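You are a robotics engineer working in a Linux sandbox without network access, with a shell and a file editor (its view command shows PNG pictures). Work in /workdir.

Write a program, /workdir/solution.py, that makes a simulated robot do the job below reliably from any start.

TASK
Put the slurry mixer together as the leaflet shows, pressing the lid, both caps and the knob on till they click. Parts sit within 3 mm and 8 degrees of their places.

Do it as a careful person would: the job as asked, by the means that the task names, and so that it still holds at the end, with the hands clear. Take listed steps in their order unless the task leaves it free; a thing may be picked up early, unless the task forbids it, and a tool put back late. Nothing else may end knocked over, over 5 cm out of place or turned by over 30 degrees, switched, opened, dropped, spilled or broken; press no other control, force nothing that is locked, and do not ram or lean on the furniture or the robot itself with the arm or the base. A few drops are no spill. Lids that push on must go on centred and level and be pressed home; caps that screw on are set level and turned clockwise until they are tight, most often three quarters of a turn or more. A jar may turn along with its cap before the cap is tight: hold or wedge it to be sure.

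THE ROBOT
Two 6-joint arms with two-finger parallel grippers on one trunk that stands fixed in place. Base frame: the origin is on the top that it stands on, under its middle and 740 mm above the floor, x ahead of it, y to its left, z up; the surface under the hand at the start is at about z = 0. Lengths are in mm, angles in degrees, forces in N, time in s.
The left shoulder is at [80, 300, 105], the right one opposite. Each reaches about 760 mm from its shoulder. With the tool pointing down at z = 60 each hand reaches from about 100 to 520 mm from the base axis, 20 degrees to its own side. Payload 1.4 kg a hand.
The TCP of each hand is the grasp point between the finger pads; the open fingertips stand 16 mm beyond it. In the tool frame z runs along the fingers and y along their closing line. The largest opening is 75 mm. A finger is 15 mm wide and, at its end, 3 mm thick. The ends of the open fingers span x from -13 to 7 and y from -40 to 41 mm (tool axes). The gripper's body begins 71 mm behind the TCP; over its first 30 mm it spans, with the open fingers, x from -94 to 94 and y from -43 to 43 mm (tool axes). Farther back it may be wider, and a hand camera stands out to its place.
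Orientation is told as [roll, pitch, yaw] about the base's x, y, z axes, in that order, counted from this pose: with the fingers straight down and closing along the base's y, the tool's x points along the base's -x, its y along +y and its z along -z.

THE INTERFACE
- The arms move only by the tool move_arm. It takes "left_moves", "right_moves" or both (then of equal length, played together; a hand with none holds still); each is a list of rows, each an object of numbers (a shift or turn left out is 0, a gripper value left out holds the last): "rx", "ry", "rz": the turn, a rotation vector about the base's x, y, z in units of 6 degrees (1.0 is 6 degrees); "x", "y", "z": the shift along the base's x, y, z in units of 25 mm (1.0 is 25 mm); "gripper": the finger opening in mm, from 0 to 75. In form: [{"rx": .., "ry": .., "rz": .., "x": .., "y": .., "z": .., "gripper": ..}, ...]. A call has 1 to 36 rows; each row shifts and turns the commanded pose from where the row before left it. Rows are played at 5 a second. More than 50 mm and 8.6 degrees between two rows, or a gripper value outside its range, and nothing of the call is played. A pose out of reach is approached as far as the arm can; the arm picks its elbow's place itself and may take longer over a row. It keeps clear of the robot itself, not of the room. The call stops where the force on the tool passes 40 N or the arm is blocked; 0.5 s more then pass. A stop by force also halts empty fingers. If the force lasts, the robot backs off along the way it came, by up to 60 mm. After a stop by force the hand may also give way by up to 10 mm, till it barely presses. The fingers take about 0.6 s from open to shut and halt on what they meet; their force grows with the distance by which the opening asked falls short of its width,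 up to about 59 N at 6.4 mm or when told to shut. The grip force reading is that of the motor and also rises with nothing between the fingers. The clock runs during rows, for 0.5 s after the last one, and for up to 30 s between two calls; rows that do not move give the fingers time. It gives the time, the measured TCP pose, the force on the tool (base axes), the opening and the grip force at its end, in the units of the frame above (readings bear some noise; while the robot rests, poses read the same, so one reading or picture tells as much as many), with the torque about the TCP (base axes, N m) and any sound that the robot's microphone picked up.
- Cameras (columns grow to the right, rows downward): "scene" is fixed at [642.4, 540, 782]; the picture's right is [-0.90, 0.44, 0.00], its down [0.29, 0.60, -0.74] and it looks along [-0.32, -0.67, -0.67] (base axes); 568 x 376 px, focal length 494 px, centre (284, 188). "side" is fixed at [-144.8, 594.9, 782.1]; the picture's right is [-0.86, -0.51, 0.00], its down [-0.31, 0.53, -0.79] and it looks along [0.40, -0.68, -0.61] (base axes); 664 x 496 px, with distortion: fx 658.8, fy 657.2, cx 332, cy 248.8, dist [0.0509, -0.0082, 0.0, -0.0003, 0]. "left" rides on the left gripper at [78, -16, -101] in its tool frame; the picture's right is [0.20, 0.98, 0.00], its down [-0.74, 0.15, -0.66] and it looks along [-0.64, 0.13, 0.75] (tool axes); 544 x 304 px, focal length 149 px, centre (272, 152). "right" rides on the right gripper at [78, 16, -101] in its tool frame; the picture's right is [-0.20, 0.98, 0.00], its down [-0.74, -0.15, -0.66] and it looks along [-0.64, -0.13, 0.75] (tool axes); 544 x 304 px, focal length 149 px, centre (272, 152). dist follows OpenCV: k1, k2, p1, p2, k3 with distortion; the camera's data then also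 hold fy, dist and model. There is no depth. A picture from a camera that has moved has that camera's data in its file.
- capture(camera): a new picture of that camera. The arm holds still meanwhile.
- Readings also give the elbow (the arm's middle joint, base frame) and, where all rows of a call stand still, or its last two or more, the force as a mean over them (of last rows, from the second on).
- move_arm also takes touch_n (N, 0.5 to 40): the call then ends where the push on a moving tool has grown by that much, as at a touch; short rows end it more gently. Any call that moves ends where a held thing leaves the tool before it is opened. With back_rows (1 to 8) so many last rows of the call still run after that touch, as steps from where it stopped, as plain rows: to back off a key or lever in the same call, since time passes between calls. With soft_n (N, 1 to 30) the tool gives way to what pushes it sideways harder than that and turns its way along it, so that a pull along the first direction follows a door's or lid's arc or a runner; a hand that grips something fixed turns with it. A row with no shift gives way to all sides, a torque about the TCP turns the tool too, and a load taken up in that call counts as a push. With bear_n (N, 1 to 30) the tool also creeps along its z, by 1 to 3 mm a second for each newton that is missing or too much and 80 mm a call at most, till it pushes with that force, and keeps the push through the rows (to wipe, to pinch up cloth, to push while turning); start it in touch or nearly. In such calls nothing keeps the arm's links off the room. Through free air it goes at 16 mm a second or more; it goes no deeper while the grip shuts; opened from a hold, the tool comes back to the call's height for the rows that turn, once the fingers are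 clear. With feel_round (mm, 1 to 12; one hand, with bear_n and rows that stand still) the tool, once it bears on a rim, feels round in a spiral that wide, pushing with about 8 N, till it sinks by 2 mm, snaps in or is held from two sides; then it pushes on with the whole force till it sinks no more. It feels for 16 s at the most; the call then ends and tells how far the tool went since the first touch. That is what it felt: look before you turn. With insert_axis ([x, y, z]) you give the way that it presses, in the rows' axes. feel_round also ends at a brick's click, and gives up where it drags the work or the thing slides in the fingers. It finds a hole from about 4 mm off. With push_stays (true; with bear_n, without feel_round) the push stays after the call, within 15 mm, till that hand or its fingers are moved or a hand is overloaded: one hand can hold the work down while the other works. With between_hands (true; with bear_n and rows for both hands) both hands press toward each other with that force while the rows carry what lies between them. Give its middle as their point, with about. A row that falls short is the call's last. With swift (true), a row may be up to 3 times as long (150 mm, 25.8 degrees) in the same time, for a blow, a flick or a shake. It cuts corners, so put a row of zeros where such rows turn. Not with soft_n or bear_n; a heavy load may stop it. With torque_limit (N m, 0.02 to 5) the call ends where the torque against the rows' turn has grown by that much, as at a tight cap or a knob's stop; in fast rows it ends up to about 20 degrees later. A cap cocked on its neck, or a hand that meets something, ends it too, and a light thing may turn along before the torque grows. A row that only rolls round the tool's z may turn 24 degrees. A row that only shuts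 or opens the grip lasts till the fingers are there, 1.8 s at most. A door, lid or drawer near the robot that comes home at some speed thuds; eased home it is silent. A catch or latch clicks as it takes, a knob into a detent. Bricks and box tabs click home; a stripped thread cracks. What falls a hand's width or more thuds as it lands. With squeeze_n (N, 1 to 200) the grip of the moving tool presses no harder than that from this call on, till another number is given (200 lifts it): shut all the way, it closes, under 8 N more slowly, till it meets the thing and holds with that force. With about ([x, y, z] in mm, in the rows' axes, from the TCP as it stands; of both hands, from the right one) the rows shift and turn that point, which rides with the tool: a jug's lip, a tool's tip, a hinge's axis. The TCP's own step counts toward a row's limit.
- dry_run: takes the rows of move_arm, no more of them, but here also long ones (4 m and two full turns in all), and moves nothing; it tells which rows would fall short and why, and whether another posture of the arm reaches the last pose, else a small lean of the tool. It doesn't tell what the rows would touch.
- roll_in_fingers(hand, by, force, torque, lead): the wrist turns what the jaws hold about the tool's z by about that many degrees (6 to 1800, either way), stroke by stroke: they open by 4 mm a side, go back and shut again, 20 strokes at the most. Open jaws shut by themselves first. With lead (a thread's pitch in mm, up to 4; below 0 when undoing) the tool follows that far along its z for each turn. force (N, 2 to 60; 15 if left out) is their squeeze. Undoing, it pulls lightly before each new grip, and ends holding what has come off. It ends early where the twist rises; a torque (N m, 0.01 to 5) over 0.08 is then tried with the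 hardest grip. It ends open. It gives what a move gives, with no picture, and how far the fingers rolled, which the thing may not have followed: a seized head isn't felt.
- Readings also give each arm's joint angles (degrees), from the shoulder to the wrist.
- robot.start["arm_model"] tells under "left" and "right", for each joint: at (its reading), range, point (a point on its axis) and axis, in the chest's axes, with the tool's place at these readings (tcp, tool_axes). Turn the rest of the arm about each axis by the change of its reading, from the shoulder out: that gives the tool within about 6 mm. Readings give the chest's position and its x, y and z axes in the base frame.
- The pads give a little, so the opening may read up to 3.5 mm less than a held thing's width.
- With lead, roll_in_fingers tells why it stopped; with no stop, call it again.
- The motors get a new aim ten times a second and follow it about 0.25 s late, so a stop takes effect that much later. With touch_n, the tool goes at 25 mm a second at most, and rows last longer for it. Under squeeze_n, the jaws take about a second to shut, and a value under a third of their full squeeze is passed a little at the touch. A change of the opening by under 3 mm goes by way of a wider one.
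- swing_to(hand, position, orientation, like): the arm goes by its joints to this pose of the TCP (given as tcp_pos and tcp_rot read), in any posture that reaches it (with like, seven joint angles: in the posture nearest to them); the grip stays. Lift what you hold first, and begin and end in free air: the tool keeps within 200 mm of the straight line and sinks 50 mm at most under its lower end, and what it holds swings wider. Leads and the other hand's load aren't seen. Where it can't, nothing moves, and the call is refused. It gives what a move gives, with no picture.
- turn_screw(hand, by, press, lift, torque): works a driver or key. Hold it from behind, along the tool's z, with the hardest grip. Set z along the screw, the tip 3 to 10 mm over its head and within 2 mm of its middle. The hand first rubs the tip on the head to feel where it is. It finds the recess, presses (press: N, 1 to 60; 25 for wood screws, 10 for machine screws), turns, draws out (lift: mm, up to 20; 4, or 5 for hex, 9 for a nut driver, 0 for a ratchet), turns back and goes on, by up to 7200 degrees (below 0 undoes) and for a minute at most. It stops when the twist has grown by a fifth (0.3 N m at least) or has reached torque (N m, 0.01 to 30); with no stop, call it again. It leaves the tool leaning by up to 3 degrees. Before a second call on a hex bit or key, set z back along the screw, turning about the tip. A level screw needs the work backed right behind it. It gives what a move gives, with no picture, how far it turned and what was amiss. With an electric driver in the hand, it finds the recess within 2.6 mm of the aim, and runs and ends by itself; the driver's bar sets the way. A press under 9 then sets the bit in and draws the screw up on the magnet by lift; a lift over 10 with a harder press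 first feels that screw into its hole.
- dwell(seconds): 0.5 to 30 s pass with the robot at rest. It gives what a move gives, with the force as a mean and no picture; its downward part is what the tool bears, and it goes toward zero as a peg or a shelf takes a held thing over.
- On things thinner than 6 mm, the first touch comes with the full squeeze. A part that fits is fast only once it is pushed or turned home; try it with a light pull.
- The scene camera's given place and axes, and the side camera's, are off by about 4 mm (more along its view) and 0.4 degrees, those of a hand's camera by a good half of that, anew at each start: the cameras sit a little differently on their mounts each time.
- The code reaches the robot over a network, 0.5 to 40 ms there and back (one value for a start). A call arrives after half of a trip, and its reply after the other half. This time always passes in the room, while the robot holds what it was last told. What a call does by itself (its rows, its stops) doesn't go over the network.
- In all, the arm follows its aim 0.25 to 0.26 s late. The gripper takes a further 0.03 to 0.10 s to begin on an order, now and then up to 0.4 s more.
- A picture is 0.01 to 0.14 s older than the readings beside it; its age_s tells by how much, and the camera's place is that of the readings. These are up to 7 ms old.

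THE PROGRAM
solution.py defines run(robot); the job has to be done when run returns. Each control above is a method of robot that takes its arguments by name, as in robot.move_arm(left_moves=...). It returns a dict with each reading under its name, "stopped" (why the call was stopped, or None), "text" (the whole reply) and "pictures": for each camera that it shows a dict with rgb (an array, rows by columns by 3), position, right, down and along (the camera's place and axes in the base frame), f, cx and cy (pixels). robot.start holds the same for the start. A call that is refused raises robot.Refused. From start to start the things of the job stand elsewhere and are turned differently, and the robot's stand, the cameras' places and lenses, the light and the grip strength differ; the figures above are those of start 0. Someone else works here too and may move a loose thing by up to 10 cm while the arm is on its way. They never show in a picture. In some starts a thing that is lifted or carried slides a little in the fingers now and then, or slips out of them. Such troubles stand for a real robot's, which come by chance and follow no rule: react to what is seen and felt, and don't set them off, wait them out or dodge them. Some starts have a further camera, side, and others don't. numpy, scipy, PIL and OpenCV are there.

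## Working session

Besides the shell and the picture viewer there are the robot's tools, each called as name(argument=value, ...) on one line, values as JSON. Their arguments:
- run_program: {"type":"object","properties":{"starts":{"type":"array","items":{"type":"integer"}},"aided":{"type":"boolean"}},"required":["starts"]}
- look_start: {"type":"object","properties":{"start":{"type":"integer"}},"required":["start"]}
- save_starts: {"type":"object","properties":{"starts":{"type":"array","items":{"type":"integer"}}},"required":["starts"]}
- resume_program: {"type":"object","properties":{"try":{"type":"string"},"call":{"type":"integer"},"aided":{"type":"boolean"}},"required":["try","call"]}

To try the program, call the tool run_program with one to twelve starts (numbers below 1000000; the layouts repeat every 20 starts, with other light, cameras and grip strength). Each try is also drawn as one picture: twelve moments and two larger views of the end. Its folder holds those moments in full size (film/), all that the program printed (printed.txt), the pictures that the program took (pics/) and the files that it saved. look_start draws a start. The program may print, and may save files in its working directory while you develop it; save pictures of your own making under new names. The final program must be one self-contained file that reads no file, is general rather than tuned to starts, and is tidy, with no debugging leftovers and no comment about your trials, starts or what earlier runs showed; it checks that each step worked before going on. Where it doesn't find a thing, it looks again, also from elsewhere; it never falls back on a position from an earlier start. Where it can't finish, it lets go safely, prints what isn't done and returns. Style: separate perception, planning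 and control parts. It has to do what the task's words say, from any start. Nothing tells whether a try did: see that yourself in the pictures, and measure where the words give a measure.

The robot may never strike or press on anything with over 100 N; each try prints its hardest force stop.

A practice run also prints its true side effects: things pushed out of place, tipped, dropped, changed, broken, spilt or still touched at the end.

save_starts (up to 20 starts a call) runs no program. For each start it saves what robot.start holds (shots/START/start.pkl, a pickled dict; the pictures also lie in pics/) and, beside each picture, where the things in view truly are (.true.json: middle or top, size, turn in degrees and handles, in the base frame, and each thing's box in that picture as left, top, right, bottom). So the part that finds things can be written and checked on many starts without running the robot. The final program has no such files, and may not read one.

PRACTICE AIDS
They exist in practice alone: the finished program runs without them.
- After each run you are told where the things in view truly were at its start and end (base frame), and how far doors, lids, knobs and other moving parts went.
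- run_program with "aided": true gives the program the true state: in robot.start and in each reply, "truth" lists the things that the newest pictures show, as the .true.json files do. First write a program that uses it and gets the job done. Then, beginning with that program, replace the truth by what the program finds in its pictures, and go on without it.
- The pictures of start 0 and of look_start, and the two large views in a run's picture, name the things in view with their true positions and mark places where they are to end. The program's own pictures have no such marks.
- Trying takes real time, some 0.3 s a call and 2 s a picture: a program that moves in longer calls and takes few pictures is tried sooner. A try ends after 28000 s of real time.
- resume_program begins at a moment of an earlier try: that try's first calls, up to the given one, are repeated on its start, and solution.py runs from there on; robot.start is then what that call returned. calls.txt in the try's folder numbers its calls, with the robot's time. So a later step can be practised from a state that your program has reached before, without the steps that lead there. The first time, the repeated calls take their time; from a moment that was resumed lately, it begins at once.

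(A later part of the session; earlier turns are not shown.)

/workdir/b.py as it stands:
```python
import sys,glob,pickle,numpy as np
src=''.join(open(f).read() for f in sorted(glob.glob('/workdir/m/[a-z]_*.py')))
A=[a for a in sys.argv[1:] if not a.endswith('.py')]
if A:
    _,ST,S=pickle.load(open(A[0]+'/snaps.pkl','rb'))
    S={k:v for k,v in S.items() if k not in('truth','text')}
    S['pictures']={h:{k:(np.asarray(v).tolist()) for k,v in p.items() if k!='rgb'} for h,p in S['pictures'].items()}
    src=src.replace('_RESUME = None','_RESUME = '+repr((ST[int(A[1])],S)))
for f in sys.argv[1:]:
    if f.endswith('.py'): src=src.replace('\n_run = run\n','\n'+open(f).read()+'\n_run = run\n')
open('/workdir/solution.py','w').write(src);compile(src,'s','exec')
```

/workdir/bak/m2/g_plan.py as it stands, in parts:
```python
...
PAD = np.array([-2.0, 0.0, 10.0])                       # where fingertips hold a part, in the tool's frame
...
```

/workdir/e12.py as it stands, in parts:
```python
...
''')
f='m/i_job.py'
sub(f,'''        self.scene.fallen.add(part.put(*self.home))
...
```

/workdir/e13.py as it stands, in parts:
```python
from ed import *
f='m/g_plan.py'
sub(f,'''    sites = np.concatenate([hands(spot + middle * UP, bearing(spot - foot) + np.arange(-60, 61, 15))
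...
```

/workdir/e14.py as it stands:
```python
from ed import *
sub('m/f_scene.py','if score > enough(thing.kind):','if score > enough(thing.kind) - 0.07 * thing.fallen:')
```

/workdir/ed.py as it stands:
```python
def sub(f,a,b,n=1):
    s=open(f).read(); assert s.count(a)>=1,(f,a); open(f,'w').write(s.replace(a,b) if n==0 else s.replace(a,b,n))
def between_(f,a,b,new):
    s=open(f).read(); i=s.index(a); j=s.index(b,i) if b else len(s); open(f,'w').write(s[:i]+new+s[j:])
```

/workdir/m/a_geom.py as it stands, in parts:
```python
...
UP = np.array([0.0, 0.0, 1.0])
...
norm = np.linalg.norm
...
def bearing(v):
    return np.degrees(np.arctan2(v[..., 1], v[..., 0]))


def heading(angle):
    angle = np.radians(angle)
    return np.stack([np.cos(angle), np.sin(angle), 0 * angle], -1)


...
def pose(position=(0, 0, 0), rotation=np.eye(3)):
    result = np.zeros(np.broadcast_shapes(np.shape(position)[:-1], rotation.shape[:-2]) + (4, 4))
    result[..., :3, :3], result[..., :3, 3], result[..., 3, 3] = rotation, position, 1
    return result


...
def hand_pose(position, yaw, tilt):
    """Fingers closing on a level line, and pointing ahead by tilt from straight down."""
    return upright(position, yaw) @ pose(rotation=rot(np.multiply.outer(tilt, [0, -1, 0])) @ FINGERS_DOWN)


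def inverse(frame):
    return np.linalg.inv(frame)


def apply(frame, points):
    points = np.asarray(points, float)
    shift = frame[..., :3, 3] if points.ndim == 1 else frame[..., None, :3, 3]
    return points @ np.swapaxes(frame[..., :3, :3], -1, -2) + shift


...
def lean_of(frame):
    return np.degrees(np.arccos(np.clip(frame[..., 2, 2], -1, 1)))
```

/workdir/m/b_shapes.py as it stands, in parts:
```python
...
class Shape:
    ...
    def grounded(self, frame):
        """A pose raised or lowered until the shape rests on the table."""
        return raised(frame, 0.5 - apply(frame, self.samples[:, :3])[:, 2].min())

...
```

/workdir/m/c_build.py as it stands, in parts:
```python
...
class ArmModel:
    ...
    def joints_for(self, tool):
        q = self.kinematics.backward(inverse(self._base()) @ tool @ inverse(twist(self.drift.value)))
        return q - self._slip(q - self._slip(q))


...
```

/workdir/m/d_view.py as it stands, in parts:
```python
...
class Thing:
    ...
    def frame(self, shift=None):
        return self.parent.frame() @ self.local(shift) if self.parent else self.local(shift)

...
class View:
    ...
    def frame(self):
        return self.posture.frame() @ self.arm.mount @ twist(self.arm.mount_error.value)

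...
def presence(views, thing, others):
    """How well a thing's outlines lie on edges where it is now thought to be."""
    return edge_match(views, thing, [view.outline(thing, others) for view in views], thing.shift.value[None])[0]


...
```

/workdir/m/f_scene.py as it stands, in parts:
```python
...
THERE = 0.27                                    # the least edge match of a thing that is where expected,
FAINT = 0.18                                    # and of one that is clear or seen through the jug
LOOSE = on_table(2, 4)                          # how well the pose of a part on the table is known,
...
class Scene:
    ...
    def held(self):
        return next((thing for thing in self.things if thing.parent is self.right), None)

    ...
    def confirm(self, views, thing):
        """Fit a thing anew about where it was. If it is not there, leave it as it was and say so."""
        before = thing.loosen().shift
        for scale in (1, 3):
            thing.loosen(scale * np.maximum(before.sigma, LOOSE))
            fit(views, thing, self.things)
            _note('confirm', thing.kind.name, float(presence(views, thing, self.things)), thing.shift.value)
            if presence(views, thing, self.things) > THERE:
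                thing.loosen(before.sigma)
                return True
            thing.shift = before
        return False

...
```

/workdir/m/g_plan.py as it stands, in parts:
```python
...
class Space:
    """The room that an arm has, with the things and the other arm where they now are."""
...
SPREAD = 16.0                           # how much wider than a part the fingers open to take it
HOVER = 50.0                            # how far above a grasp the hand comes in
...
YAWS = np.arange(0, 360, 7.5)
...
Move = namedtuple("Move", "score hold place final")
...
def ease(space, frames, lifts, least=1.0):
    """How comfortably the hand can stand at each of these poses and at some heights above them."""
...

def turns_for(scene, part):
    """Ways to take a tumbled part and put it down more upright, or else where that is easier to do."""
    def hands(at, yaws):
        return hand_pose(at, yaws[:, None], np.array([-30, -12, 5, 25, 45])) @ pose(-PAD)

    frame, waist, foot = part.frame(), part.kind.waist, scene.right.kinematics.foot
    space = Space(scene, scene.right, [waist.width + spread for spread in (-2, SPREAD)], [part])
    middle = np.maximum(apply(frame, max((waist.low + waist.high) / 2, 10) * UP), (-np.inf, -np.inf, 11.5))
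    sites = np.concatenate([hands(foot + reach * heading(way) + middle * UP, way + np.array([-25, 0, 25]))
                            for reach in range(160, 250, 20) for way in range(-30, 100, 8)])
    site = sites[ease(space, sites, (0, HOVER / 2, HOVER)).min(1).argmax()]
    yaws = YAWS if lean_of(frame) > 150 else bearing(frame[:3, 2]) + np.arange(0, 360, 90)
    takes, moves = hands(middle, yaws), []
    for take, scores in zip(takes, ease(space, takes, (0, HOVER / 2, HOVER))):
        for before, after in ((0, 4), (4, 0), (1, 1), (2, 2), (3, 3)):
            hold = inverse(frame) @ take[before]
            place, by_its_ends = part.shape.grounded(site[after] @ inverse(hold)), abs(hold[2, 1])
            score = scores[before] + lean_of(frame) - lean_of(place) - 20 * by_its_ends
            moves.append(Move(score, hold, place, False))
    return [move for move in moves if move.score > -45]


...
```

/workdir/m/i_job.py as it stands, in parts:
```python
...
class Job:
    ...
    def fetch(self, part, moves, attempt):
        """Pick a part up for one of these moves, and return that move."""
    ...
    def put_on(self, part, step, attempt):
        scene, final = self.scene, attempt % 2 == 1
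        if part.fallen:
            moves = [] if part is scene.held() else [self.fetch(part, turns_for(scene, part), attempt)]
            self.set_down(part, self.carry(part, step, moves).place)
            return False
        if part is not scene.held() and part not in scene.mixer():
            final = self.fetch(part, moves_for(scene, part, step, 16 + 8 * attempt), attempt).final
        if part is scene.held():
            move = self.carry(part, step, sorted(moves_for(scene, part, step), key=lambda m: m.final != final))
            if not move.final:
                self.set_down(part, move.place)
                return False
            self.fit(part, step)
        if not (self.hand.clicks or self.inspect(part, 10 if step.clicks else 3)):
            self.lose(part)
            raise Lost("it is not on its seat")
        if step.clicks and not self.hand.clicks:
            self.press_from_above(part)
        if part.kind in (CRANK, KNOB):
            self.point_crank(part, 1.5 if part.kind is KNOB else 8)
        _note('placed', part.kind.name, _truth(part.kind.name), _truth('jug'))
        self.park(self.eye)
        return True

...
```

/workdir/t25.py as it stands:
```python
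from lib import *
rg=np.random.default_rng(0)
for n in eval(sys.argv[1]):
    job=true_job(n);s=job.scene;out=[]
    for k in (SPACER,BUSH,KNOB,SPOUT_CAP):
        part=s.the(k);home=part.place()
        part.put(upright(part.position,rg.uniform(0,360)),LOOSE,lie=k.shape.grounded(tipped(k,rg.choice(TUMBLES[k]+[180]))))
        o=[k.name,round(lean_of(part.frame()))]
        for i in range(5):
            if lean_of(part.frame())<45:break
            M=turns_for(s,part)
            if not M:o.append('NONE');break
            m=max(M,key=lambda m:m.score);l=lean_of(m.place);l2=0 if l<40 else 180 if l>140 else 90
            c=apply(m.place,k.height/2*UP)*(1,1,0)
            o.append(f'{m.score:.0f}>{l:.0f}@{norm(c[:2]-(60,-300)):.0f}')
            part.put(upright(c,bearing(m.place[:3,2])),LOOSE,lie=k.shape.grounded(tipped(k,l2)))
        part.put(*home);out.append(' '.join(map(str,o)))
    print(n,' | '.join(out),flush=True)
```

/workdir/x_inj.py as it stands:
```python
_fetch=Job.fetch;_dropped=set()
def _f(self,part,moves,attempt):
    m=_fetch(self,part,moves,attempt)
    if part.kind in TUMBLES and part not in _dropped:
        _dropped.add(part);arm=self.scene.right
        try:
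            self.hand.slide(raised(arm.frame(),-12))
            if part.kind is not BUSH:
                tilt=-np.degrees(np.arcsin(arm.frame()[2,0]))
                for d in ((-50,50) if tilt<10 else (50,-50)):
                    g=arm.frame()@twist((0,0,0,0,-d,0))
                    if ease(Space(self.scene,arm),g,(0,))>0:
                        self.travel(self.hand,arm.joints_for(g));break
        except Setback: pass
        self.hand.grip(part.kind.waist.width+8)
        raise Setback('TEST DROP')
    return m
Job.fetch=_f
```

```bash
cd /workdir && g(){ echo == $1; grep -E "refind|SETBACK|grasp|no way" runs/026_start$1/notes.txt | sed 's/array//g; s/  */ /g; s/[()]//g' | awk "/grasp $2/{f=1} f" | cut -c1-130 | uniq | head -$3; }; g 3 spacer 16; g 7 spout 16; g 9 knob 14; g 10 knob 12; g 13 bush 22; grep -h "out of reach" runs/026_start7/notes.txt | head -2 | cut -c1-400
```

```text
== 3
114 grasp spacer 21.60 True tilt 25 [ 53. -26. 149. 32. 96. 11.] [ 30. 6. 110. 42. 81. -24.]
127 SETBACK TEST DROP
158 refind spacer 0.60 [ 176.51, -150.4 , 9.12], 90 [[185.0, -144.0, 9.0], 131.0, 90, [-3.0, 21.0]]
158 grasp spacer 24.87 False tilt -12 [ 49. 11. 120. 61. 90. 6.] [ 65. 10. 120. 61. 95. -18.]
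203 refind spacer 0.68 [ 167.06, -141.44, 9.12], 90 [[171.0, -133.0, 9.0], 171.0, 90, [-3.0, 21.0]]
203 grasp spacer 91.45 False tilt -30 [ 67. 27. 108. 74. 99. -15.] [ 40. -43. 163. 24. 62. -34.]
206 SETBACK it has to be grasped another way
208 grasp spacer 24.55 False tilt 5 [ 60. -6. 133. 49. 90. -22.] [ 61. -6. 133. 49. 90. -22.]
215 SETBACK the fingers did not close on it
246 refind spacer 0.64 [ 165.25, -141.75, 9.12], 90 [[171.0, -134.0, 9.0], 155.0, 90, [-3.0, 21.0]]
246 grasp spacer 24.78 False tilt 5 [ 58. -6. 133. 48. 90. -9.] [ 61. -6. 133. 48. 89. -22.]
291 refind spacer 0.69 [ 165.03, -140.64, 9.12], 90 [[169.0, -132.0, 9.0], 173.0, 90, [-3.0, 21.0]]
291 grasp spacer 91.59 False tilt -30 [ 68. 27. 107. 74. 100. -15.] [ 40. -43. 163. 24. 62. -34.]
303 no way right [ 39. -46. 152. 39. 63. -35.]
339 refind spacer 0.66 [ 163.89, -141.3 , 9.12], 90 [[168.0, -133.0, 9.0], 171.0, 90, [-3.0, 21.0]]
339 grasp spacer 91.47 False tilt -30 [ 68. 27. 107. 74. 99. -14.] [ 40. -43. 163. 24. 62. -34.]
== 7
286 grasp spout cap 33.49 True tilt 10 [ 81. -37. 152. 53. 93. 27.] [ 37. 18. 80. 71. 82. -36.]
289 no way right [ 82. -30. 137. 60. 93. 27.]
289 grasp spout cap 30.65 True tilt -10 [ 72. -13. 142. 57. 85. 17.] [ 47. 17. 85. 75. 97. -93.]
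302 SETBACK TEST DROP
333 refind spout cap 0.74 [ 75.09, -160.45, 10.78], 90 [[83.0, -156.0, 11.0], -35.0, 90, [-4.0, 25.0]]
333 grasp spout cap 96.08 False tilt -30 [ 72. 16. 123. 67. 81. 11.] [ 42. -53. 164. 33. 120. 38.]
346 SETBACK the right arm fell short
385 refind spout cap 0.73 [ 80.69, -158.93, 10.78], 90 [[88.0, -154.0, 10.0], -35.0, 90, [-5.0, 25.0]]
385 grasp spout cap 95.57 False tilt -30 [ 70. 17. 121. 68. 81. 11.] [ 42. -53. 164. 33. 120. 38.]
398 SETBACK the right arm fell short
441 refind spout cap 0.73 [ 85.18, -159.97, 10.78], 90 [[93.0, -155.0, 10.0], -35.0, 90, [-5.0, 25.0]]
441 grasp spout cap 94.74 False tilt -30 [ 69. 17. 121. 68. 81. 10.] [ 42. -53. 164. 33. 120. 38.]
454 SETBACK the right arm fell short
495 refind spout cap 0.77 [ 89.15, -165.5 , 10.78], 90 [[96.0, -160.0, 11.0], -35.0, 90, [-4.0, 25.0]]
495 grasp spout cap 96.06 False tilt -30 [ 68. 17. 122. 68. 82. 9.] [ 42. -53. 164. 33. 120. 38.]
512 SETBACK the right arm fell short
== 9
636 grasp knob 44.30 True tilt 25 [ 57. -20. 145. 32. 89. -4.] [29. -2. 97. 62. 90. -1.]
648 SETBACK TEST DROP
679 refind knob 0.76 [186.25, -89.32, 11.03], 90 [[185.0, -77.0, 11.0], 157.0, 90, [-4.0, 26.0]]
679 grasp knob 24.54 False tilt 25 [ 57. -11. 140. 29. 86. -11.] [ 17. -37. 154. 45. 104. 28.]
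724 refind knob 0.67 [ 226.84, -273.54, 11.03], 90 [[205.0, -272.0, 11.0], 73.0, 90, [-5.0, 26.0]]
724 grasp knob 85.42 False tilt 45 [ 43. -57. 165. 48. 127. 47.] [ -1. 19. 118. 75. 83. 11.]
727 no way right [ 41. -56. 153. 56. 126. 44.]
727 grasp knob 24.43 False tilt 5 [ 8. -18. 143. 53. 93. 21.] [ 7. -15. 142. 52. 92. 20.]
773 refind knob 0.66 [ 235.35, -275. , 11.03], 90 [[214.0, -272.0, 11.0], 74.0, 90, [-4.0, 27.0]]
773 grasp knob 93.76 False tilt 45 [ 40. -53. 164. 44. 127. 45.] [ -1. 19. 118. 75. 83. 11.]
776 no way right [ 39. -54. 153. 55. 126. 45.]
776 grasp knob 24.40 False tilt 5 [ 7. -15. 141. 52. 93. 22.] [ 7. -15. 142. 52. 92. 20.]
821 refind knob 0.68 [ 232.88, -282.58, 11.03], 90 [[212.0, -279.0, 11.0], 73.0, 90, [-4.0, 26.0]]
821 grasp knob 90.13 False tilt 45 [ 37. -57. 165. 45. 125. 43.] [ -1. 19. 118. 75. 83. 11.]
== 10
554 grasp knob 43.15 True tilt 25 [ 32. -40. 153. 46. 103. 36.] [ 33. -10. 104. 59. 87. 0.]
567 SETBACK TEST DROP
598 refind knob 0.55 [ 219.15, -232.49, 11.03], 90 [[208.0, -231.0, 11.0], -96.0, 90, [-3.0, 25.0]]
598 grasp knob 78.11 False tilt 45 [ 60. -53. 163. 48. 127. 58.] [ 7. 22. 113. 73. 80. 11.]
601 no way right [ 58. -53. 152. 57. 126. 55.]
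601 grasp knob 24.18 False tilt -12 [ 14. -1. 133. 58. 83. 19.] [ 10. 6. 126. 59. 84. 15.]
646 refind knob 0.66 [ 249.08, -244.8 , 11.03], 90 [[239.0, -243.0, 11.0], -96.0, 90, [-3.0, 25.0]]
646 grasp knob 95.65 False tilt 45 [ 41. -53. 164. 34. 119. 38.] [ 7. 22. 113. 73. 80. 11.]
649 no way right [ 40. -53. 153. 45. 118. 37.]
649 grasp knob 24.30 False tilt -12 [ 10. 5. 127. 59. 84. 16.] [ 10. 6. 126. 59. 84. 15.]
694 refind knob 0.66 [ 249.71, -244.48, 11.03], 90 [[239.0, -242.0, 11.0], -97.0, 90, [-4.0, 26.0]]
694 grasp knob 95.93 False tilt 45 [ 42. -50. 164. 33. 120. 41.] [ 7. 22. 113. 73. 80. 11.]
== 13
352 grasp bush 36.43 True tilt 25 [ 72. 10. 115. 33. 101. 29.] [ 31. -1. 102. 55. 82. -14.]
363 SETBACK TEST DROP
394 refind bush 0.37 [182.96, 67.51, 23.9 ], 180 [[189.0, 70.0, 12.0], 166.0, 180, [0.0, 24.0]]
394 grasp bush 99.88 False tilt 45 [ 71. 4. 136. -6. 91. 3.] [ 7. 21. 118. 71. 81. 12.]
441 refind bush 0.30 [ 221.95, -263.63, 8.77], 75 [[225.0, -240.0, 11.0], 84.0, 76, [-8.0, 30.0]]
441 grasp bush 22.61 False tilt -12 [ -8. -16. 146. 53. 77. 80.] [ 10. 3. 130. 59. 85. 16.]
486 refind bush 0.36 [ 210.45, -241.25, 12.74], 90 [[212.0, -248.0, 13.0], 171.0, 93, [-4.0, 30.0]]
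486 grasp bush 23.46 False tilt 5 [ 24. -19. 144. 53. 84. -58.] [ 15. -15. 141. 49. 90. 21.]
491 SETBACK it is not where it was
522 refind bush 0.45 [ 209.74, -240.07, 12.74], 90 [[212.0, -248.0, 13.0], 171.0, 93, [-4.0, 30.0]]
522 grasp bush 23.43 False tilt 5 [ 24. -19. 144. 53. 84. -59.] [ 15. -15. 141. 49. 90. 21.]
527 SETBACK it is not where it was
558 refind bush 0.35 [ 210.07, -242.37, 12.74], 90 [[212.0, -248.0, 13.0], 171.0, 93, [-4.0, 30.0]]
558 grasp bush 23.43 False tilt 5 [ 23. -19. 144. 53. 84. -59.] [ 15. -15. 141. 49. 90. 21.]
603 refind bush 0.34 [ 235.31, -253.29, 8.77], 75 [[228.0, -248.0, 11.0], 90.0, 76, [-8.0, 30.0]]
603 grasp bush 94.81 False tilt 45 [ 43. -55. 165. 38. 121. 40.] [ 7. 20. 118. 72. 81. 12.]
606 no way right [ 42. -55. 153. 49. 121. 40.]
606 grasp bush 24.37 False tilt -12 [ 10. 4. 128. 59. 85. 16.] [ 10. 3. 130. 59. 85. 16.]
651 refind bush 0.31 [ 211.65, -260.06, 8.77], 75 [[222.0, -246.0, 11.0], 91.0, 76, [-8.0, 30.0]]
651 grasp bush 23.85 False tilt 5 [ 25. -14. 140. 50. 85. -41.] [ 15. -15. 141. 50. 90. 21.]
654 SETBACK it is not where it was
685 refind bush 0.28 [ 212.19, -259.98, 8.77], 75 [[222.0, -246.0, 11.0], 91.0, 76, [-8.0, 30.0]]
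346 TEXT right hand out of reach, approached as far as the arm can: row 4 (row 4: the arm would meet the robot's body; short by 3.0 mm and 0.0 degrees)
398 TEXT right hand out of reach, approached as far as the arm can: row 4 (row 4: the arm would meet the robot's body; short by 4.0 mm and 0.0 degrees)
```

```bash
cd /workdir && cat > e15.py <<'EOF'
from ed import *
f='m/g_plan.py'
sub(f,'''way + np.array([-25, 0, 25]))
                            for reach in range(160, 250, 20) for way in range(-30, 100, 8)])
    site = sites[ease(space, sites, (0, HOVER / 2, HOVER)).min(1).argmax()]
''','''way + np.arange(-75, 76, 15))
                            for reach in range(260, 350, 20) for way in range(-30, 100, 10)])
    site = sites[np.argmax(ease(space, sites[:, ::4], (0, HOVER)).min(1) + random.normal(size=len(sites)))]
''')
sub(f,'def turns_for(scene, part):','def turns_for(scene, part, random):')
sub('m/i_job.py','''            moves = [] if part is scene.held() else [self.fetch(part, turns_for(scene, part), attempt)]
''','''            moves = [] if part is scene.held() else [self.fetch(part, turns_for(scene, part, self.random), attempt)]
''')
sub('m/f_scene.py','''            if presence(views, thing, self.things) > THERE:
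                thing.loosen''','''            if presence(views, thing, self.things) > (FAINT if thing.fallen else THERE):
                thing.loosen''')
sub('m/f_scene.py','# and of one that is clear or seen through the jug','# and of one that is clear, tumbled or behind the jug')
sub('t25.py','turns_for(s,part)','turns_for(s,part,rg)')
sub('t25.py',"@{norm(c[:2]-(60,-300)):.0f}'","@{norm(c[:2]-(60,-300)):.0f}{s.right.joints_for(part.frame()@m.hold)[[1,2,5]].round().astype(int) if i and m.score>30 else str()}'")
EOF
python3 e15.py
(timeout 560 python3 t25.py "range(0,10)" > o1.txt 2>&1 &  timeout 560 python3 t25.py "range(10,20)" > o2.txt 2>&1; wait); cat o1.txt o2.txt | sed 's/  */ /g' | cut -c1-250
```

```text
0 spacer 180 98>105@319 95>15@320[ 16 116 96] | bush 90 24>90@318 95>15@320[34 95 52] | knob 180 100>105@320 97>15@320[ 19 118 -81] | spout cap 90 93>15@320
1 spacer 180 98>105@258 96>15@261[ 1 140 89] | bush 75 24>75@257 80>15@259[ 29 104 -37] | knob 180 96>105@261 96>15@260[ 1 140 91] | spout cap 180 83>105@262 73>15@260[ 30 102 -37]
2 spacer 90 NONE | bush 180 100>105@300 97>15@300[ 16 122 78] | knob 180 98>105@300 96>15@280[ 31 101 51] | spout cap 90 24>90@301 95>15@280[ 12 121 95]
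3 spacer 180 98>105@261 14>90@261 87>15@260[ 9 130 -75] | bush 90 24>90@283 93>15@281[ -1 135 -75] | knob 90 23>90@278 78>15@260[ 33 98 -38] | spout cap 180 98>105@261 13>90@281 92>15@260[ -1 135 -75]
4 spacer 180 98>105@298 96>15@299[ 3 132 76] | bush 90 95>15@261 | knob 90 97>15@280 | spout cap 180 98>105@298 96>15@300[ 3 132 75]
5 spacer 180 96>105@256 94>15@259[-14 148 -58] | bush 75 97>0@260 | knob 180 86>105@261 96>15@260[-14 148 -56] | spout cap 180 97>105@263 24>90@258 73>15@260[ 34 97 -27]
6 spacer 180 87>105@263 24>90@258 69>15@261[ 29 104 -37] | bush 180 97>105@260 80>15@260[ 24 111 -48] | knob 90 70>15@260 | spout cap 90 95>15@260
7 spacer 180 97>105@261 NONE | bush 180 92>105@260 NONE | knob 90 24>90@259 NONE | spout cap 90 16>90@261 NONE
8 spacer 180 100>105@256 89>15@261[-10 150 108] | bush 75 97>0@260 | knob 180 99>105@281 95>15@280[ -1 135 -76] | spout cap 90 93>15@260
9 spacer 180 98>105@256 96>15@259[-14 148 -58] | bush 180 98>105@260 24>90@257 90>15@259[ 29 104 -37] | knob 90 24>90@257 90>15@260[ 34 97 -27] | spout cap 90 75>15@260
10 spacer 180 96>105@259 NONE | bush 90 22>90@258 NONE | knob 180 98>105@260 NONE | spout cap 90 21>90@259 NONE
11 spacer 90 25>90@259 NONE | bush 90 23>90@258 NONE | knob 180 99>105@261 94>15@260[-14 148 56] | spout cap 90 22>90@261 NONE
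12 spacer 90 79>15@260 | bush 75 24>75@259 NONE | knob 90 98>15@260 | spout cap 90 3>90@262 NONE
13 spacer 180 97>105@261 NONE | bush 90 23>90@258 NONE | knob 180 99>105@261 74>15@260[ -4 139 -79] | spout cap 90 24>90@261 NONE
14 spacer 90 -21>90@257 24>90@258 89>15@261[ 29 104 37] | bush 75 24>75@257 91>15@259[ 29 104 37] | knob 180 96>105@261 96>15@260[ -4 139 79] | spout cap 90 96>15@260
15 spacer 180 96>105@259 95>15@260[ 10 130 -73] | bush 90 97>15@260 | knob 90 96>15@260 | spout cap 180 99>105@259 95>15@260[ 10 130 -74]
16 spacer 90 96>15@260 | bush 180 98>105@260 97>15@300[ 24 111 48] | knob 90 99>15@320 | spout cap 90 24>90@259 98>15@320[ 24 112 -49]
17 spacer 90 -2>90@263 91>15@259[-14 148 -56] | bush 180 98>105@260 96>15@261[-14 148 -57] | knob 90 89>15@260 | spout cap 90 23>90@258 90>15@260[ 34 97 -27]
18 spacer 180 97>105@258 22>90@262 80>15@259[ -4 139 78] | bush 75 -5>75@257 92>15@259[ 29 104 37] | knob 180 97>105@261 96>15@260[-14 148 56] | spout cap 180 98>105@262 89>15@260[ 30 102 37]
19 spacer 180 97>105@259 NONE | bush 180 96>105@260 NONE | knob 90 77>15@260 | spout cap 180 98>105@261 NONE
```

```bash
cd /workdir && cat > e16.py <<'EOF'
from ed import *
f='m/g_plan.py'
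between_(f,'def turns_for','def viewpoints','''def turns_for(scene, part, random):
    """Ways to take a tumbled part and put it down more upright, or else where that is easier to do."""
    def hands(at, yaws):
        return hand_pose(at, yaws[:, None], np.array([-30, -12, 5, 25, 45])) @ pose(-PAD)

    arm, frame, waist = scene.right, part.frame(), part.kind.waist
    space = Space(scene, arm, [waist.width + spread for spread in (-2, SPREAD)], [part])
    middle = np.maximum(apply(frame, max((waist.low + waist.high) / 2, 10) * UP), (-np.inf, -np.inf, 11.5))
    takes = hands(middle, YAWS if lean_of(frame) > 150 else bearing(frame[:3, 2]) + np.arange(0, 360, 90))
    sites = np.concatenate([hands(arm.kinematics.foot + reach * heading(way) + middle * UP, way + YAWS[:21:2] - 75)
                            for reach in range(200, 350, 20) for way in range(-30, 100, 10)])
    cramped = -(arm.joints_for(sites)[..., 1] + 20).clip(max=0)
    comfort = ease(space, sites, (0, HOVER)) - cramped + random.normal(size=cramped.shape)
    moves = []
    for take, taking in zip(takes, ease(space, takes, (0, HOVER / 2, HOVER))):
        for before, after in ((0, -1), (-1, 0), (1, 1), (2, 2), (3, 3)):
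            hold = inverse(frame) @ take[before]
            ahead, _, up = (hands(UP, np.zeros(1))[0, after] @ inverse(hold))[:3, 2]
            next_take = after if up > 0.7 else 0 if ahead > 0 else -1
            best = np.argmax(comfort[:, after] + comfort[:, next_take].clip(-10))
            place, by_its_ends = part.shape.grounded(sites[best, after] @ inverse(hold)), abs(hold[2, 1])
            score = taking[before] + comfort[best, after] + lean_of(frame) - lean_of(place) - 20 * by_its_ends
            moves.append(Move(score, hold, place, False))
    return [move for move in moves if move.score > -20]


''')
EOF
python3 e16.py
(timeout 560 python3 t25.py "range(0,10)" > o1.txt 2>&1 &  timeout 560 python3 t25.py "range(10,20)" > o2.txt 2>&1; wait); cat o1.txt o2.txt | sed 's/  */ /g; s/\[[^]]*\]//g' | cut -c1-250; python3 b.py x_inj.py
```

```text
0 spacer 180 118>105@319 117>15@199 | bush 90 47>90@197 121>15@338 | knob 180 121>105@320 122>15@299 | spout cap 90 114>15@320
1 spacer 90 49>90@258 120>15@301 | bush 180 108>105@240 118>15@298 | knob 90 28>90@340 33>90@304 122>15@280 | spout cap 90 NONE
2 spacer 90 30>90@304 124>15@200 | bush 90 124>15@318 | knob 90 123>15@299 | spout cap 180 118>105@218 124>15@340
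3 spacer 90 106>15@301 | bush 75 46>75@326 121>15@220 | knob 90 30>90@300 44>90@218 121>15@319 | spout cap 90 105>15@200
4 spacer 90 120>15@301 | bush 75 48>75@216 120>15@298 | knob 90 49>90@219 124>15@299 | spout cap 90 39>90@239 123>15@300
5 spacer 180 120>105@199 114>15@200 | bush 180 119>105@200 116>15@278 | knob 90 26>90@216 49>90@219 121>15@279 | spout cap 90 106>15@280
6 spacer 90 38>90@283 119>15@220 | bush 75 48>75@244 121>15@220 | knob 90 49>90@219 122>15@299 | spout cap 180 121>105@219 117>15@200
7 spacer 180 120>105@223 122>15@321 | bush 180 112>105@200 48>90@198 123>15@298 | knob 90 116>15@339 | spout cap 180 120>105@222 115>15@320
8 spacer 180 104>105@239 118>15@280 | bush 180 119>105@260 122>15@318 | knob 180 117>105@281 118>15@280 | spout cap 180 119>105@241 49>90@199 121>15@340
9 spacer 180 119>105@198 121>15@301 | bush 75 38>75@219 123>15@318 | knob 180 123>105@220 118>15@260 | spout cap 90 51>90@262 121>15@200
10 spacer 180 112>105@216 97>15@219 | bush 90 41>90@265 118>15@221 | knob 180 117>105@219 117>15@240 | spout cap 90 95>15@220
11 spacer 90 48>90@218 121>15@301 | bush 180 115>105@220 122>15@318 | knob 90 46>90@218 122>15@339 | spout cap 90 101>15@300
12 spacer 90 25>90@302 48>90@304 124>15@220 | bush 180 119>105@220 115>15@240 | knob 90 48>90@304 123>15@240 | spout cap 90 30>90@300 45>90@198 120>15@300
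13 spacer 180 114>105@196 112>15@199 | bush 90 50>90@346 118>15@301 | knob 90 47>90@239 123>15@319 | spout cap 180 109>105@196 117>15@280
14 spacer 180 100>105@238 122>15@301 | bush 90 46>90@197 124>15@298 | knob 90 26>90@299 44>90@243 120>15@299 | spout cap 90 47>90@302 125>15@240
15 spacer 180 119>105@259 122>15@301 | bush 180 119>105@200 120>15@298 | knob 90 51>90@323 120>15@240 | spout cap 90 48>90@259 122>15@300
16 spacer 180 123>105@219 117>15@260 | bush 75 104>0@300 | knob 180 124>105@240 119>15@200 | spout cap 180 121>105@219 121>15@320
17 spacer 180 116>105@258 111>15@301 | bush 180 109>105@260 120>15@260 | knob 180 120>105@240 123>15@299 | spout cap 90 116>15@300
18 spacer 90 43>90@324 122>15@260 | bush 75 38>75@346 122>15@200 | knob 90 118>15@240 | spout cap 180 118>105@202 120>15@320
19 spacer 90 118>15@199 | bush 75 47>75@346 121>15@201 | knob 90 50>90@222 114>15@200 | spout cap 180 119>105@202 110>15@340
```

run_program(starts=[3,7,9,10,13,16], aided=true)

```text
start 3: the program ran to its end; ended at 1888 s after 764 calls; force stops 0; side effects: none; picture: runs/027_start3/film.png
truly, at the start (base frame, mm): mixer jug middle [360.0, -135.0, 55.0], turned -90.0 degrees; square shaft middle [479.0, -51.0, 81.0], turned -89.0 degrees; wire beater middle [205.0, -5.0, 15.0], turned -66.0 degrees; beater spacer middle [196.0, -137.0, 6.0], turned 168.0 degrees; wire beater middle [378.0, 33.0, 15.0], turned -77.0 degrees; shaft bush middle [167.0, -236.0, 12.0], turned -55.0 degrees; mixer crank middle [261.0, -121.0, 12.0], turned -163.0 degrees; mixer lid middle [348.0, -284.0, 13.0], turned -7.0 degrees; shaft cap middle [484.0, -202.0, 8.0], turned 123.0 degrees; crank knob middle [85.0, -134.0, 14.0], turned -43.0 degrees; spout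 cap middle [219.0, -222.0, 8.0], turned -74.0 degrees; broccoli crown middle [386.0, 279.0, 29.0], turned -146.0 degrees; broccoli crown middle [386.0, 207.0, 29.0], turned -99.0 degrees; pineapple chunk middle [312.0, 279.0, 18.0], turned -177.0 degrees; pineapple chunk middle [313.0, 206.0, 18.0], turned -130.0 degrees; vegetable board middle [314.0, 207.0, 5.0], turned -90.0 degrees
truly, at the end (base frame, mm): mixer jug middle [360.0, -135.0, 55.0], turned -90.0 degrees; square shaft middle [360.0, -115.0, 83.0], turned -90.0 degrees; wire beater middle [360.0, -114.0, 43.0], turned -90.0 degrees; beater spacer middle [361.0, -114.0, 65.0], turned 179.0 degrees; wire beater middle [361.0, -114.0, 85.0], turned -88.0 degrees; shaft bush middle [360.0, -115.0, 126.0], turned 0.0 degrees; mixer crank middle [361.0, -134.0, 150.0], turned -90.0 degrees; mixer lid middle [360.0, -115.0, 115.0], turned -90.0 degrees; shaft cap middle [360.0, -114.0, 158.0], turned 133.0 degrees; crank knob middle [361.0, -157.0, 160.0], turned -44.0 degrees; spout cap middle [326.0, -115.0, 123.0], turned 45.0 degrees; pineapple chunk middle [312.0, 279.0, 18.0], turned -177.0 degrees; mushroom cap middle [242.0, 279.0, 21.0], turned 121.0 degrees; pineapple chunk middle [313.0, 206.0, 18.0], turned -130.0 degrees; broccoli crown middle [386.0, 207.0, 29.0], turned -99.0 degrees; vegetable board middle [314.0, 207.0, 5.0], turned -90.0 degrees
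Setback with the spacer: TEST DROP
Setback with the spout cap: TEST DROP
Setback with the bush: TEST DROP
Setback with the shaft cap: TEST DROP
Setback with the knob: TEST DROP
The mixer is put together.

start 7: the program ran to its end; ended at 3075 s after 1211 calls; force stops 0; side effects: none; picture: runs/027_start7/film.png
truly, at the start (base frame, mm): mixer jug middle [348.0, -127.0, 55.0], turned -160.0 degrees; square shaft middle [461.0, -2.0, 81.0], turned -67.0 degrees; wire beater middle [187.0, 29.0, 15.0], turned 172.0 degrees; beater spacer middle [205.0, -310.0, 6.0], turned 176.0 degrees; wire beater middle [324.0, 19.0, 15.0], turned 61.0 degrees; shaft bush middle [154.0, -318.0, 12.0], turned 97.0 degrees; mixer crank middle [146.0, -69.0, 12.0], turned 56.0 degrees; mixer lid middle [326.0, -287.0, 13.0], turned -132.0 degrees; shaft cap middle [214.0, -94.0, 8.0], turned -87.0 degrees; crank knob middle [181.0, -144.0, 14.0], turned -143.0 degrees; spout cap middle [80.0, -181.0, 8.0], turned 8.0 degrees; broccoli crown middle [386.0, 279.0, 29.0], turned -146.0 degrees; broccoli crown middle [386.0, 207.0, 29.0], turned -99.0 degrees; pineapple chunk middle [312.0, 279.0, 18.0], turned -177.0 degrees; pineapple chunk middle [313.0, 206.0, 18.0], turned -130.0 degrees; vegetable board middle [314.0, 207.0, 5.0], turned -90.0 degrees
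truly, at the end (base frame, mm): mixer jug middle [348.0, -127.0, 55.0], turned -160.0 degrees; square shaft middle [367.0, -120.0, 83.0], turned -68.0 degrees; wire beater middle [367.0, -120.0, 43.0], turned -157.0 degrees; beater spacer middle [367.0, -120.0, 65.0], turned -157.0 degrees; wire beater middle [367.0, -120.0, 85.0], turned 21.0 degrees; shaft bush middle [366.0, -120.0, 126.0], turned -158.0 degrees; mixer crank middle [348.0, -127.0, 150.0], turned -160.0 degrees; mixer lid middle [366.0, -120.0, 115.0], turned -160.0 degrees; shaft cap middle [367.0, -121.0, 158.0], turned -49.0 degrees; crank knob middle [327.0, -134.0, 160.0], turned -108.0 degrees; spout cap middle [354.0, -88.0, 123.0], turned -69.0 degrees; pineapple chunk middle [312.0, 279.0, 18.0], turned -177.0 degrees; broccoli crown middle [386.0, 279.0, 29.0], turned -146.0 degrees; mushroom cap middle [242.0, 279.0, 21.0], turned 121.0 degrees; pineapple chunk middle [313.0, 206.0, 18.0], turned -130.0 degrees; broccoli crown middle [386.0, 207.0, 29.0], turned -99.0 degrees
Setback with the spacer: TEST DROP
Setback with the spout cap: TEST DROP
Setback with the bush: TEST DROP
Setback with the crank: stopped in row 12 (right hand): the held thing left the tool; the commanded pose is now the measured one
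Setback with the shaft cap: TEST DROP
Setback with the knob: TEST DROP
The mixer is put together.

start 9: the program ran to its end; ended at 806 s after 282 calls; force stops 0; side effects: none; picture: runs/027_start9/film.png
truly, at the start (base frame, mm): mixer jug middle [334.0, -122.0, 55.0], turned -92.0 degrees; square shaft middle [466.0, 0.0, 81.0], turned -90.0 degrees; wire beater middle [242.0, 41.0, 15.0], turned -101.0 degrees; beater spacer middle [258.0, -162.0, 6.0], turned -22.0 degrees; wire beater middle [368.0, 31.0, 15.0], turned -66.0 degrees; shaft bush middle [194.0, -311.0, 12.0], turned -42.0 degrees; mixer crank middle [436.0, -140.0, 12.0], turned 55.0 degrees; mixer lid middle [387.0, -300.0, 13.0], turned 43.0 degrees; shaft cap middle [141.0, -47.0, 8.0], turned 113.0 degrees; crank knob middle [176.0, -97.0, 14.0], turned 123.0 degrees; spout cap middle [125.0, -213.0, 8.0], turned 95.0 degrees; broccoli crown middle [386.0, 279.0, 29.0], turned -146.0 degrees; broccoli crown middle [386.0, 207.0, 29.0], turned -99.0 degrees; pineapple chunk middle [312.0, 279.0, 18.0], turned -177.0 degrees; pineapple chunk middle [313.0, 206.0, 18.0], turned -130.0 degrees; vegetable board middle [314.0, 207.0, 5.0], turned -90.0 degrees
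truly, at the end (base frame, mm): mixer jug middle [334.0, -122.0, 55.0], turned -92.0 degrees; square shaft middle [335.0, -102.0, 83.0], turned -90.0 degrees; wire beater middle [335.0, -102.0, 43.0], turned -91.0 degrees; beater spacer middle [269.0, -156.0, 9.0], turned -61.0 degrees; wire beater middle [368.0, 31.0, 15.0], turned -66.0 degrees; shaft bush middle [194.0, -311.0, 12.0], turned -42.0 degrees; mixer crank middle [436.0, -140.0, 12.0], turned 55.0 degrees; mixer lid middle [387.0, -300.0, 13.0], turned 43.0 degrees; shaft cap middle [141.0, -47.0, 8.0], turned 113.0 degrees; crank knob middle [176.0, -97.0, 14.0], turned 123.0 degrees; spout cap middle [125.0, -213.0, 8.0], turned 95.0 degrees; pineapple chunk middle [312.0, 279.0, 18.0], turned -177.0 degrees; broccoli crown middle [386.0, 279.0, 29.0], turned -146.0 degrees; mushroom cap middle [242.0, 279.0, 21.0], turned 121.0 degrees; pineapple chunk middle [313.0, 206.0, 18.0], turned -130.0 degrees; broccoli crown middle [386.0, 207.0, 29.0], turned -99.0 degrees
Setback with the spacer: TEST DROP
Setback with the spacer: there is no way to grasp it
Setback with the spacer: there is no way to grasp it
Setback with the spacer: there is no way to grasp it
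Setback with the spacer: there is no way to grasp it
Setback with the spacer: there is no way to grasp it
Setback with the spacer: there is no way to grasp it
Setback with the spacer: there is no way to grasp it
Setback with the spacer: there is no way to grasp it
Setback with the spacer: there is no way to grasp it
Setback with the spacer: there is no way to grasp it
Setback with the spacer: there is no way to grasp it
Setback with the spacer: there is no way to grasp it
Setback with the spacer: there is no way to grasp it
Stopped: the spacer could not be put in its place. Not put on: spacer, beater, lid, spout cap, bush, crank, shaft cap, knob

start 10: the program ran to its end; ended at 2343 s after 950 calls; force stops 0; side effects: none; picture: runs/027_start10/film.png
truly, at the start (base frame, mm): mixer jug middle [301.0, -112.0, 55.0], turned -87.0 degrees; square shaft middle [451.0, -9.0, 81.0], turned -70.0 degrees; wire beater middle [110.0, -101.0, 15.0], turned -13.0 degrees; beater spacer middle [388.0, -174.0, 6.0], turned 179.0 degrees; wire beater middle [264.0, 25.0, 15.0], turned 114.0 degrees; shaft bush middle [185.0, -131.0, 12.0], turned 177.0 degrees; mixer crank middle [280.0, -300.0, 12.0], turned 128.0 degrees; mixer lid middle [395.0, -291.0, 13.0], turned -114.0 degrees; shaft cap middle [196.0, -175.0, 8.0], turned 12.0 degrees; crank knob middle [212.0, -231.0, 14.0], turned -120.0 degrees; spout cap middle [219.0, -59.0, 8.0], turned -36.0 degrees; broccoli crown middle [386.0, 279.0, 29.0], turned -146.0 degrees; broccoli crown middle [386.0, 207.0, 29.0], turned -99.0 degrees; pineapple chunk middle [312.0, 279.0, 18.0], turned -177.0 degrees; pineapple chunk middle [313.0, 206.0, 18.0], turned -130.0 degrees; vegetable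 board middle [314.0, 207.0, 5.0], turned -90.0 degrees
truly, at the end (base frame, mm): mixer jug middle [302.0, -112.0, 55.0], turned -87.0 degrees; square shaft middle [301.0, -92.0, 83.0], turned -87.0 degrees; wire beater middle [301.0, -92.0, 43.0], turned -88.0 degrees; beater spacer middle [301.0, -92.0, 65.0], turned -178.0 degrees; wire beater middle [301.0, -92.0, 85.0], turned 95.0 degrees; shaft bush middle [301.0, -92.0, 126.0], turned 179.0 degrees; mixer crank middle [302.0, -112.0, 150.0], turned -88.0 degrees; mixer lid middle [301.0, -92.0, 115.0], turned -87.0 degrees; shaft cap middle [301.0, -93.0, 158.0], turned 62.0 degrees; crank knob middle [303.0, -135.0, 160.0], turned -54.0 degrees; spout cap middle [267.0, -94.0, 123.0], turned -19.0 degrees; pineapple chunk middle [312.0, 279.0, 18.0], turned -177.0 degrees; broccoli crown middle [386.0, 279.0, 29.0], turned -146.0 degrees; mushroom cap middle [242.0, 279.0, 21.0], turned 121.0 degrees; pineapple chunk middle [313.0, 206.0, 18.0], turned -130.0 degrees; broccoli crown middle [386.0, 207.0, 29.0], turned -99.0 degrees
Setback with the spacer: TEST DROP
Setback with the spout cap: TEST DROP
Setback with the bush: TEST DROP
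Setback with the shaft cap: TEST DROP
Setback with the knob: TEST DROP
The mixer is put together.

start 13: the program ran to its end; ended at 2197 s after 835 calls; force stops 0; side effects: none; picture: runs/027_start13/film.png
truly, at the start (base frame, mm): mixer jug middle [337.0, -138.0, 55.0], turned -90.0 degrees; square shaft middle [466.0, 32.0, 81.0], turned -93.0 degrees; wire beater middle [262.0, 11.0, 15.0], turned -99.0 degrees; beater spacer middle [220.0, -194.0, 6.0], turned 60.0 degrees; wire beater middle [373.0, 6.0, 15.0], turned -77.0 degrees; shaft bush middle [188.0, 41.0, 12.0], turned 171.0 degrees; mixer crank middle [303.0, -261.0, 12.0], turned 114.0 degrees; mixer lid middle [458.0, -259.0, 13.0], turned -98.0 degrees; shaft cap middle [432.0, -123.0, 8.0], turned -46.0 degrees; crank knob middle [204.0, -104.0, 14.0], turned 52.0 degrees; spout cap middle [157.0, -64.0, 8.0], turned 36.0 degrees; broccoli crown middle [386.0, 279.0, 29.0], turned -146.0 degrees; broccoli crown middle [386.0, 207.0, 29.0], turned -99.0 degrees; pineapple chunk middle [312.0, 279.0, 18.0], turned -177.0 degrees; pineapple chunk middle [313.0, 206.0, 18.0], turned -130.0 degrees; vegetable board middle [314.0, 207.0, 5.0], turned -90.0 degrees
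truly, at the end (base frame, mm): mixer jug middle [337.0, -138.0, 55.0], turned -89.0 degrees; square shaft middle [337.0, -118.0, 83.0], turned -87.0 degrees; wire beater middle [338.0, -118.0, 43.0], turned -87.0 degrees; beater spacer middle [337.0, -118.0, 65.0], turned -178.0 degrees; wire beater middle [337.0, -118.0, 85.0], turned -87.0 degrees; shaft bush middle [337.0, -118.0, 126.0], turned -87.0 degrees; mixer crank middle [339.0, -138.0, 149.0], turned -87.0 degrees; mixer lid middle [337.0, -118.0, 115.0], turned -90.0 degrees; shaft cap middle [397.0, -108.0, 8.0], turned -176.0 degrees; crank knob middle [204.0, -104.0, 14.0], turned 52.0 degrees; spout cap middle [303.0, -118.0, 123.0], turned 15.0 degrees; pineapple chunk middle [312.0, 279.0, 18.0], turned -177.0 degrees; broccoli crown middle [386.0, 279.0, 29.0], turned -146.0 degrees; mushroom cap middle [242.0, 279.0, 21.0], turned 121.0 degrees; pineapple chunk middle [313.0, 206.0, 18.0], turned -130.0 degrees; broccoli crown middle [386.0, 207.0, 29.0], turned -99.0 degrees
Setback with the spacer: TEST DROP
Setback with the spout cap: TEST DROP
Setback with the bush: it is not where it was
Setback with the bush: TEST DROP
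Setback with the shaft cap: TEST DROP
Setback with the shaft cap: there is no way to grasp it
Setback with the shaft cap: there is no way to grasp it
Setback with the shaft cap: there is no way to grasp it
Setback with the shaft cap: there is no way to grasp it
Setback with the shaft cap: there is no way to grasp it
Setback with the shaft cap: there is no way to grasp it
Setback with the shaft cap: there is no way to grasp it
Setback with the shaft cap: there is no way to grasp it
Setback with the shaft cap: there is no way to grasp it
Setback with the shaft cap: there is no way to grasp it
Setback with the shaft cap: there is no way to grasp it
Setback with the shaft cap: there is no way to grasp it
Setback with the shaft cap: there is no way to grasp it
Stopped: the shaft cap could not be put in its place. Not put on: shaft cap, knob

start 16: the program ran to its end; ended at 2665 s after 1030 calls; force stops 0; side effects: none; picture: runs/027_start16/film.png
truly, at the start (base frame, mm): mixer jug middle [432.0, -129.0, 55.0], turned -116.0 degrees; square shaft middle [468.0, 3.0, 81.0], turned -91.0 degrees; wire beater middle [136.0, 27.0, 15.0], turned 104.0 degrees; beater spacer middle [327.0, -122.0, 6.0], turned -175.0 degrees; wire beater middle [304.0, 31.0, 15.0], turned -43.0 degrees; shaft bush middle [201.0, -279.0, 12.0], turned 180.0 degrees; mixer crank middle [264.0, -314.0, 12.0], turned 101.0 degrees; mixer lid middle [102.0, -136.0, 13.0], turned -114.0 degrees; shaft cap middle [373.0, -291.0, 8.0], turned -23.0 degrees; crank knob middle [228.0, -83.0, 14.0], turned -164.0 degrees; spout cap middle [213.0, -146.0, 8.0], turned -148.0 degrees; broccoli crown middle [386.0, 279.0, 29.0], turned -146.0 degrees; broccoli crown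 middle [386.0, 207.0, 29.0], turned -99.0 degrees; pineapple chunk middle [312.0, 279.0, 18.0], turned -177.0 degrees; pineapple chunk middle [313.0, 206.0, 18.0], turned -130.0 degrees; vegetable board middle [314.0, 207.0, 5.0], turned -90.0 degrees
truly, at the end (base frame, mm): mixer jug middle [432.0, -129.0, 55.0], turned -116.0 degrees; square shaft middle [440.0, -111.0, 83.0], turned -31.0 degrees; wire beater middle [440.0, -111.0, 86.0], turned 67.0 degrees; beater spacer middle [440.0, -111.0, 65.0], turned 157.0 degrees; wire beater middle [441.0, -111.0, 44.0], turned -23.0 degrees; shaft bush middle [441.0, -111.0, 126.0], turned 59.0 degrees; mixer crank middle [431.0, -130.0, 150.0], turned -116.0 degrees; mixer lid middle [441.0, -111.0, 115.0], turned -116.0 degrees; shaft cap middle [440.0, -112.0, 158.0], turned 160.0 degrees; crank knob middle [421.0, -150.0, 159.0], turned -2.0 degrees; spout cap middle [411.0, -96.0, 123.0], turned 139.0 degrees; pineapple chunk middle [312.0, 279.0, 18.0], turned -177.0 degrees; broccoli crown middle [386.0, 279.0, 29.0], turned -146.0 degrees; mushroom cap middle [242.0, 279.0, 21.0], turned 121.0 degrees; pineapple chunk middle [313.0, 206.0, 18.0], turned -130.0 degrees; broccoli crown middle [386.0, 207.0, 29.0], turned -99.0 degrees
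Setback with the spacer: TEST DROP
Setback with the spout cap: TEST DROP
Setback with the bush: TEST DROP
Setback with the shaft cap: it is not where it was
Setback with the shaft cap: TEST DROP
Setback with the knob: TEST DROP
The mixer is put together.
```

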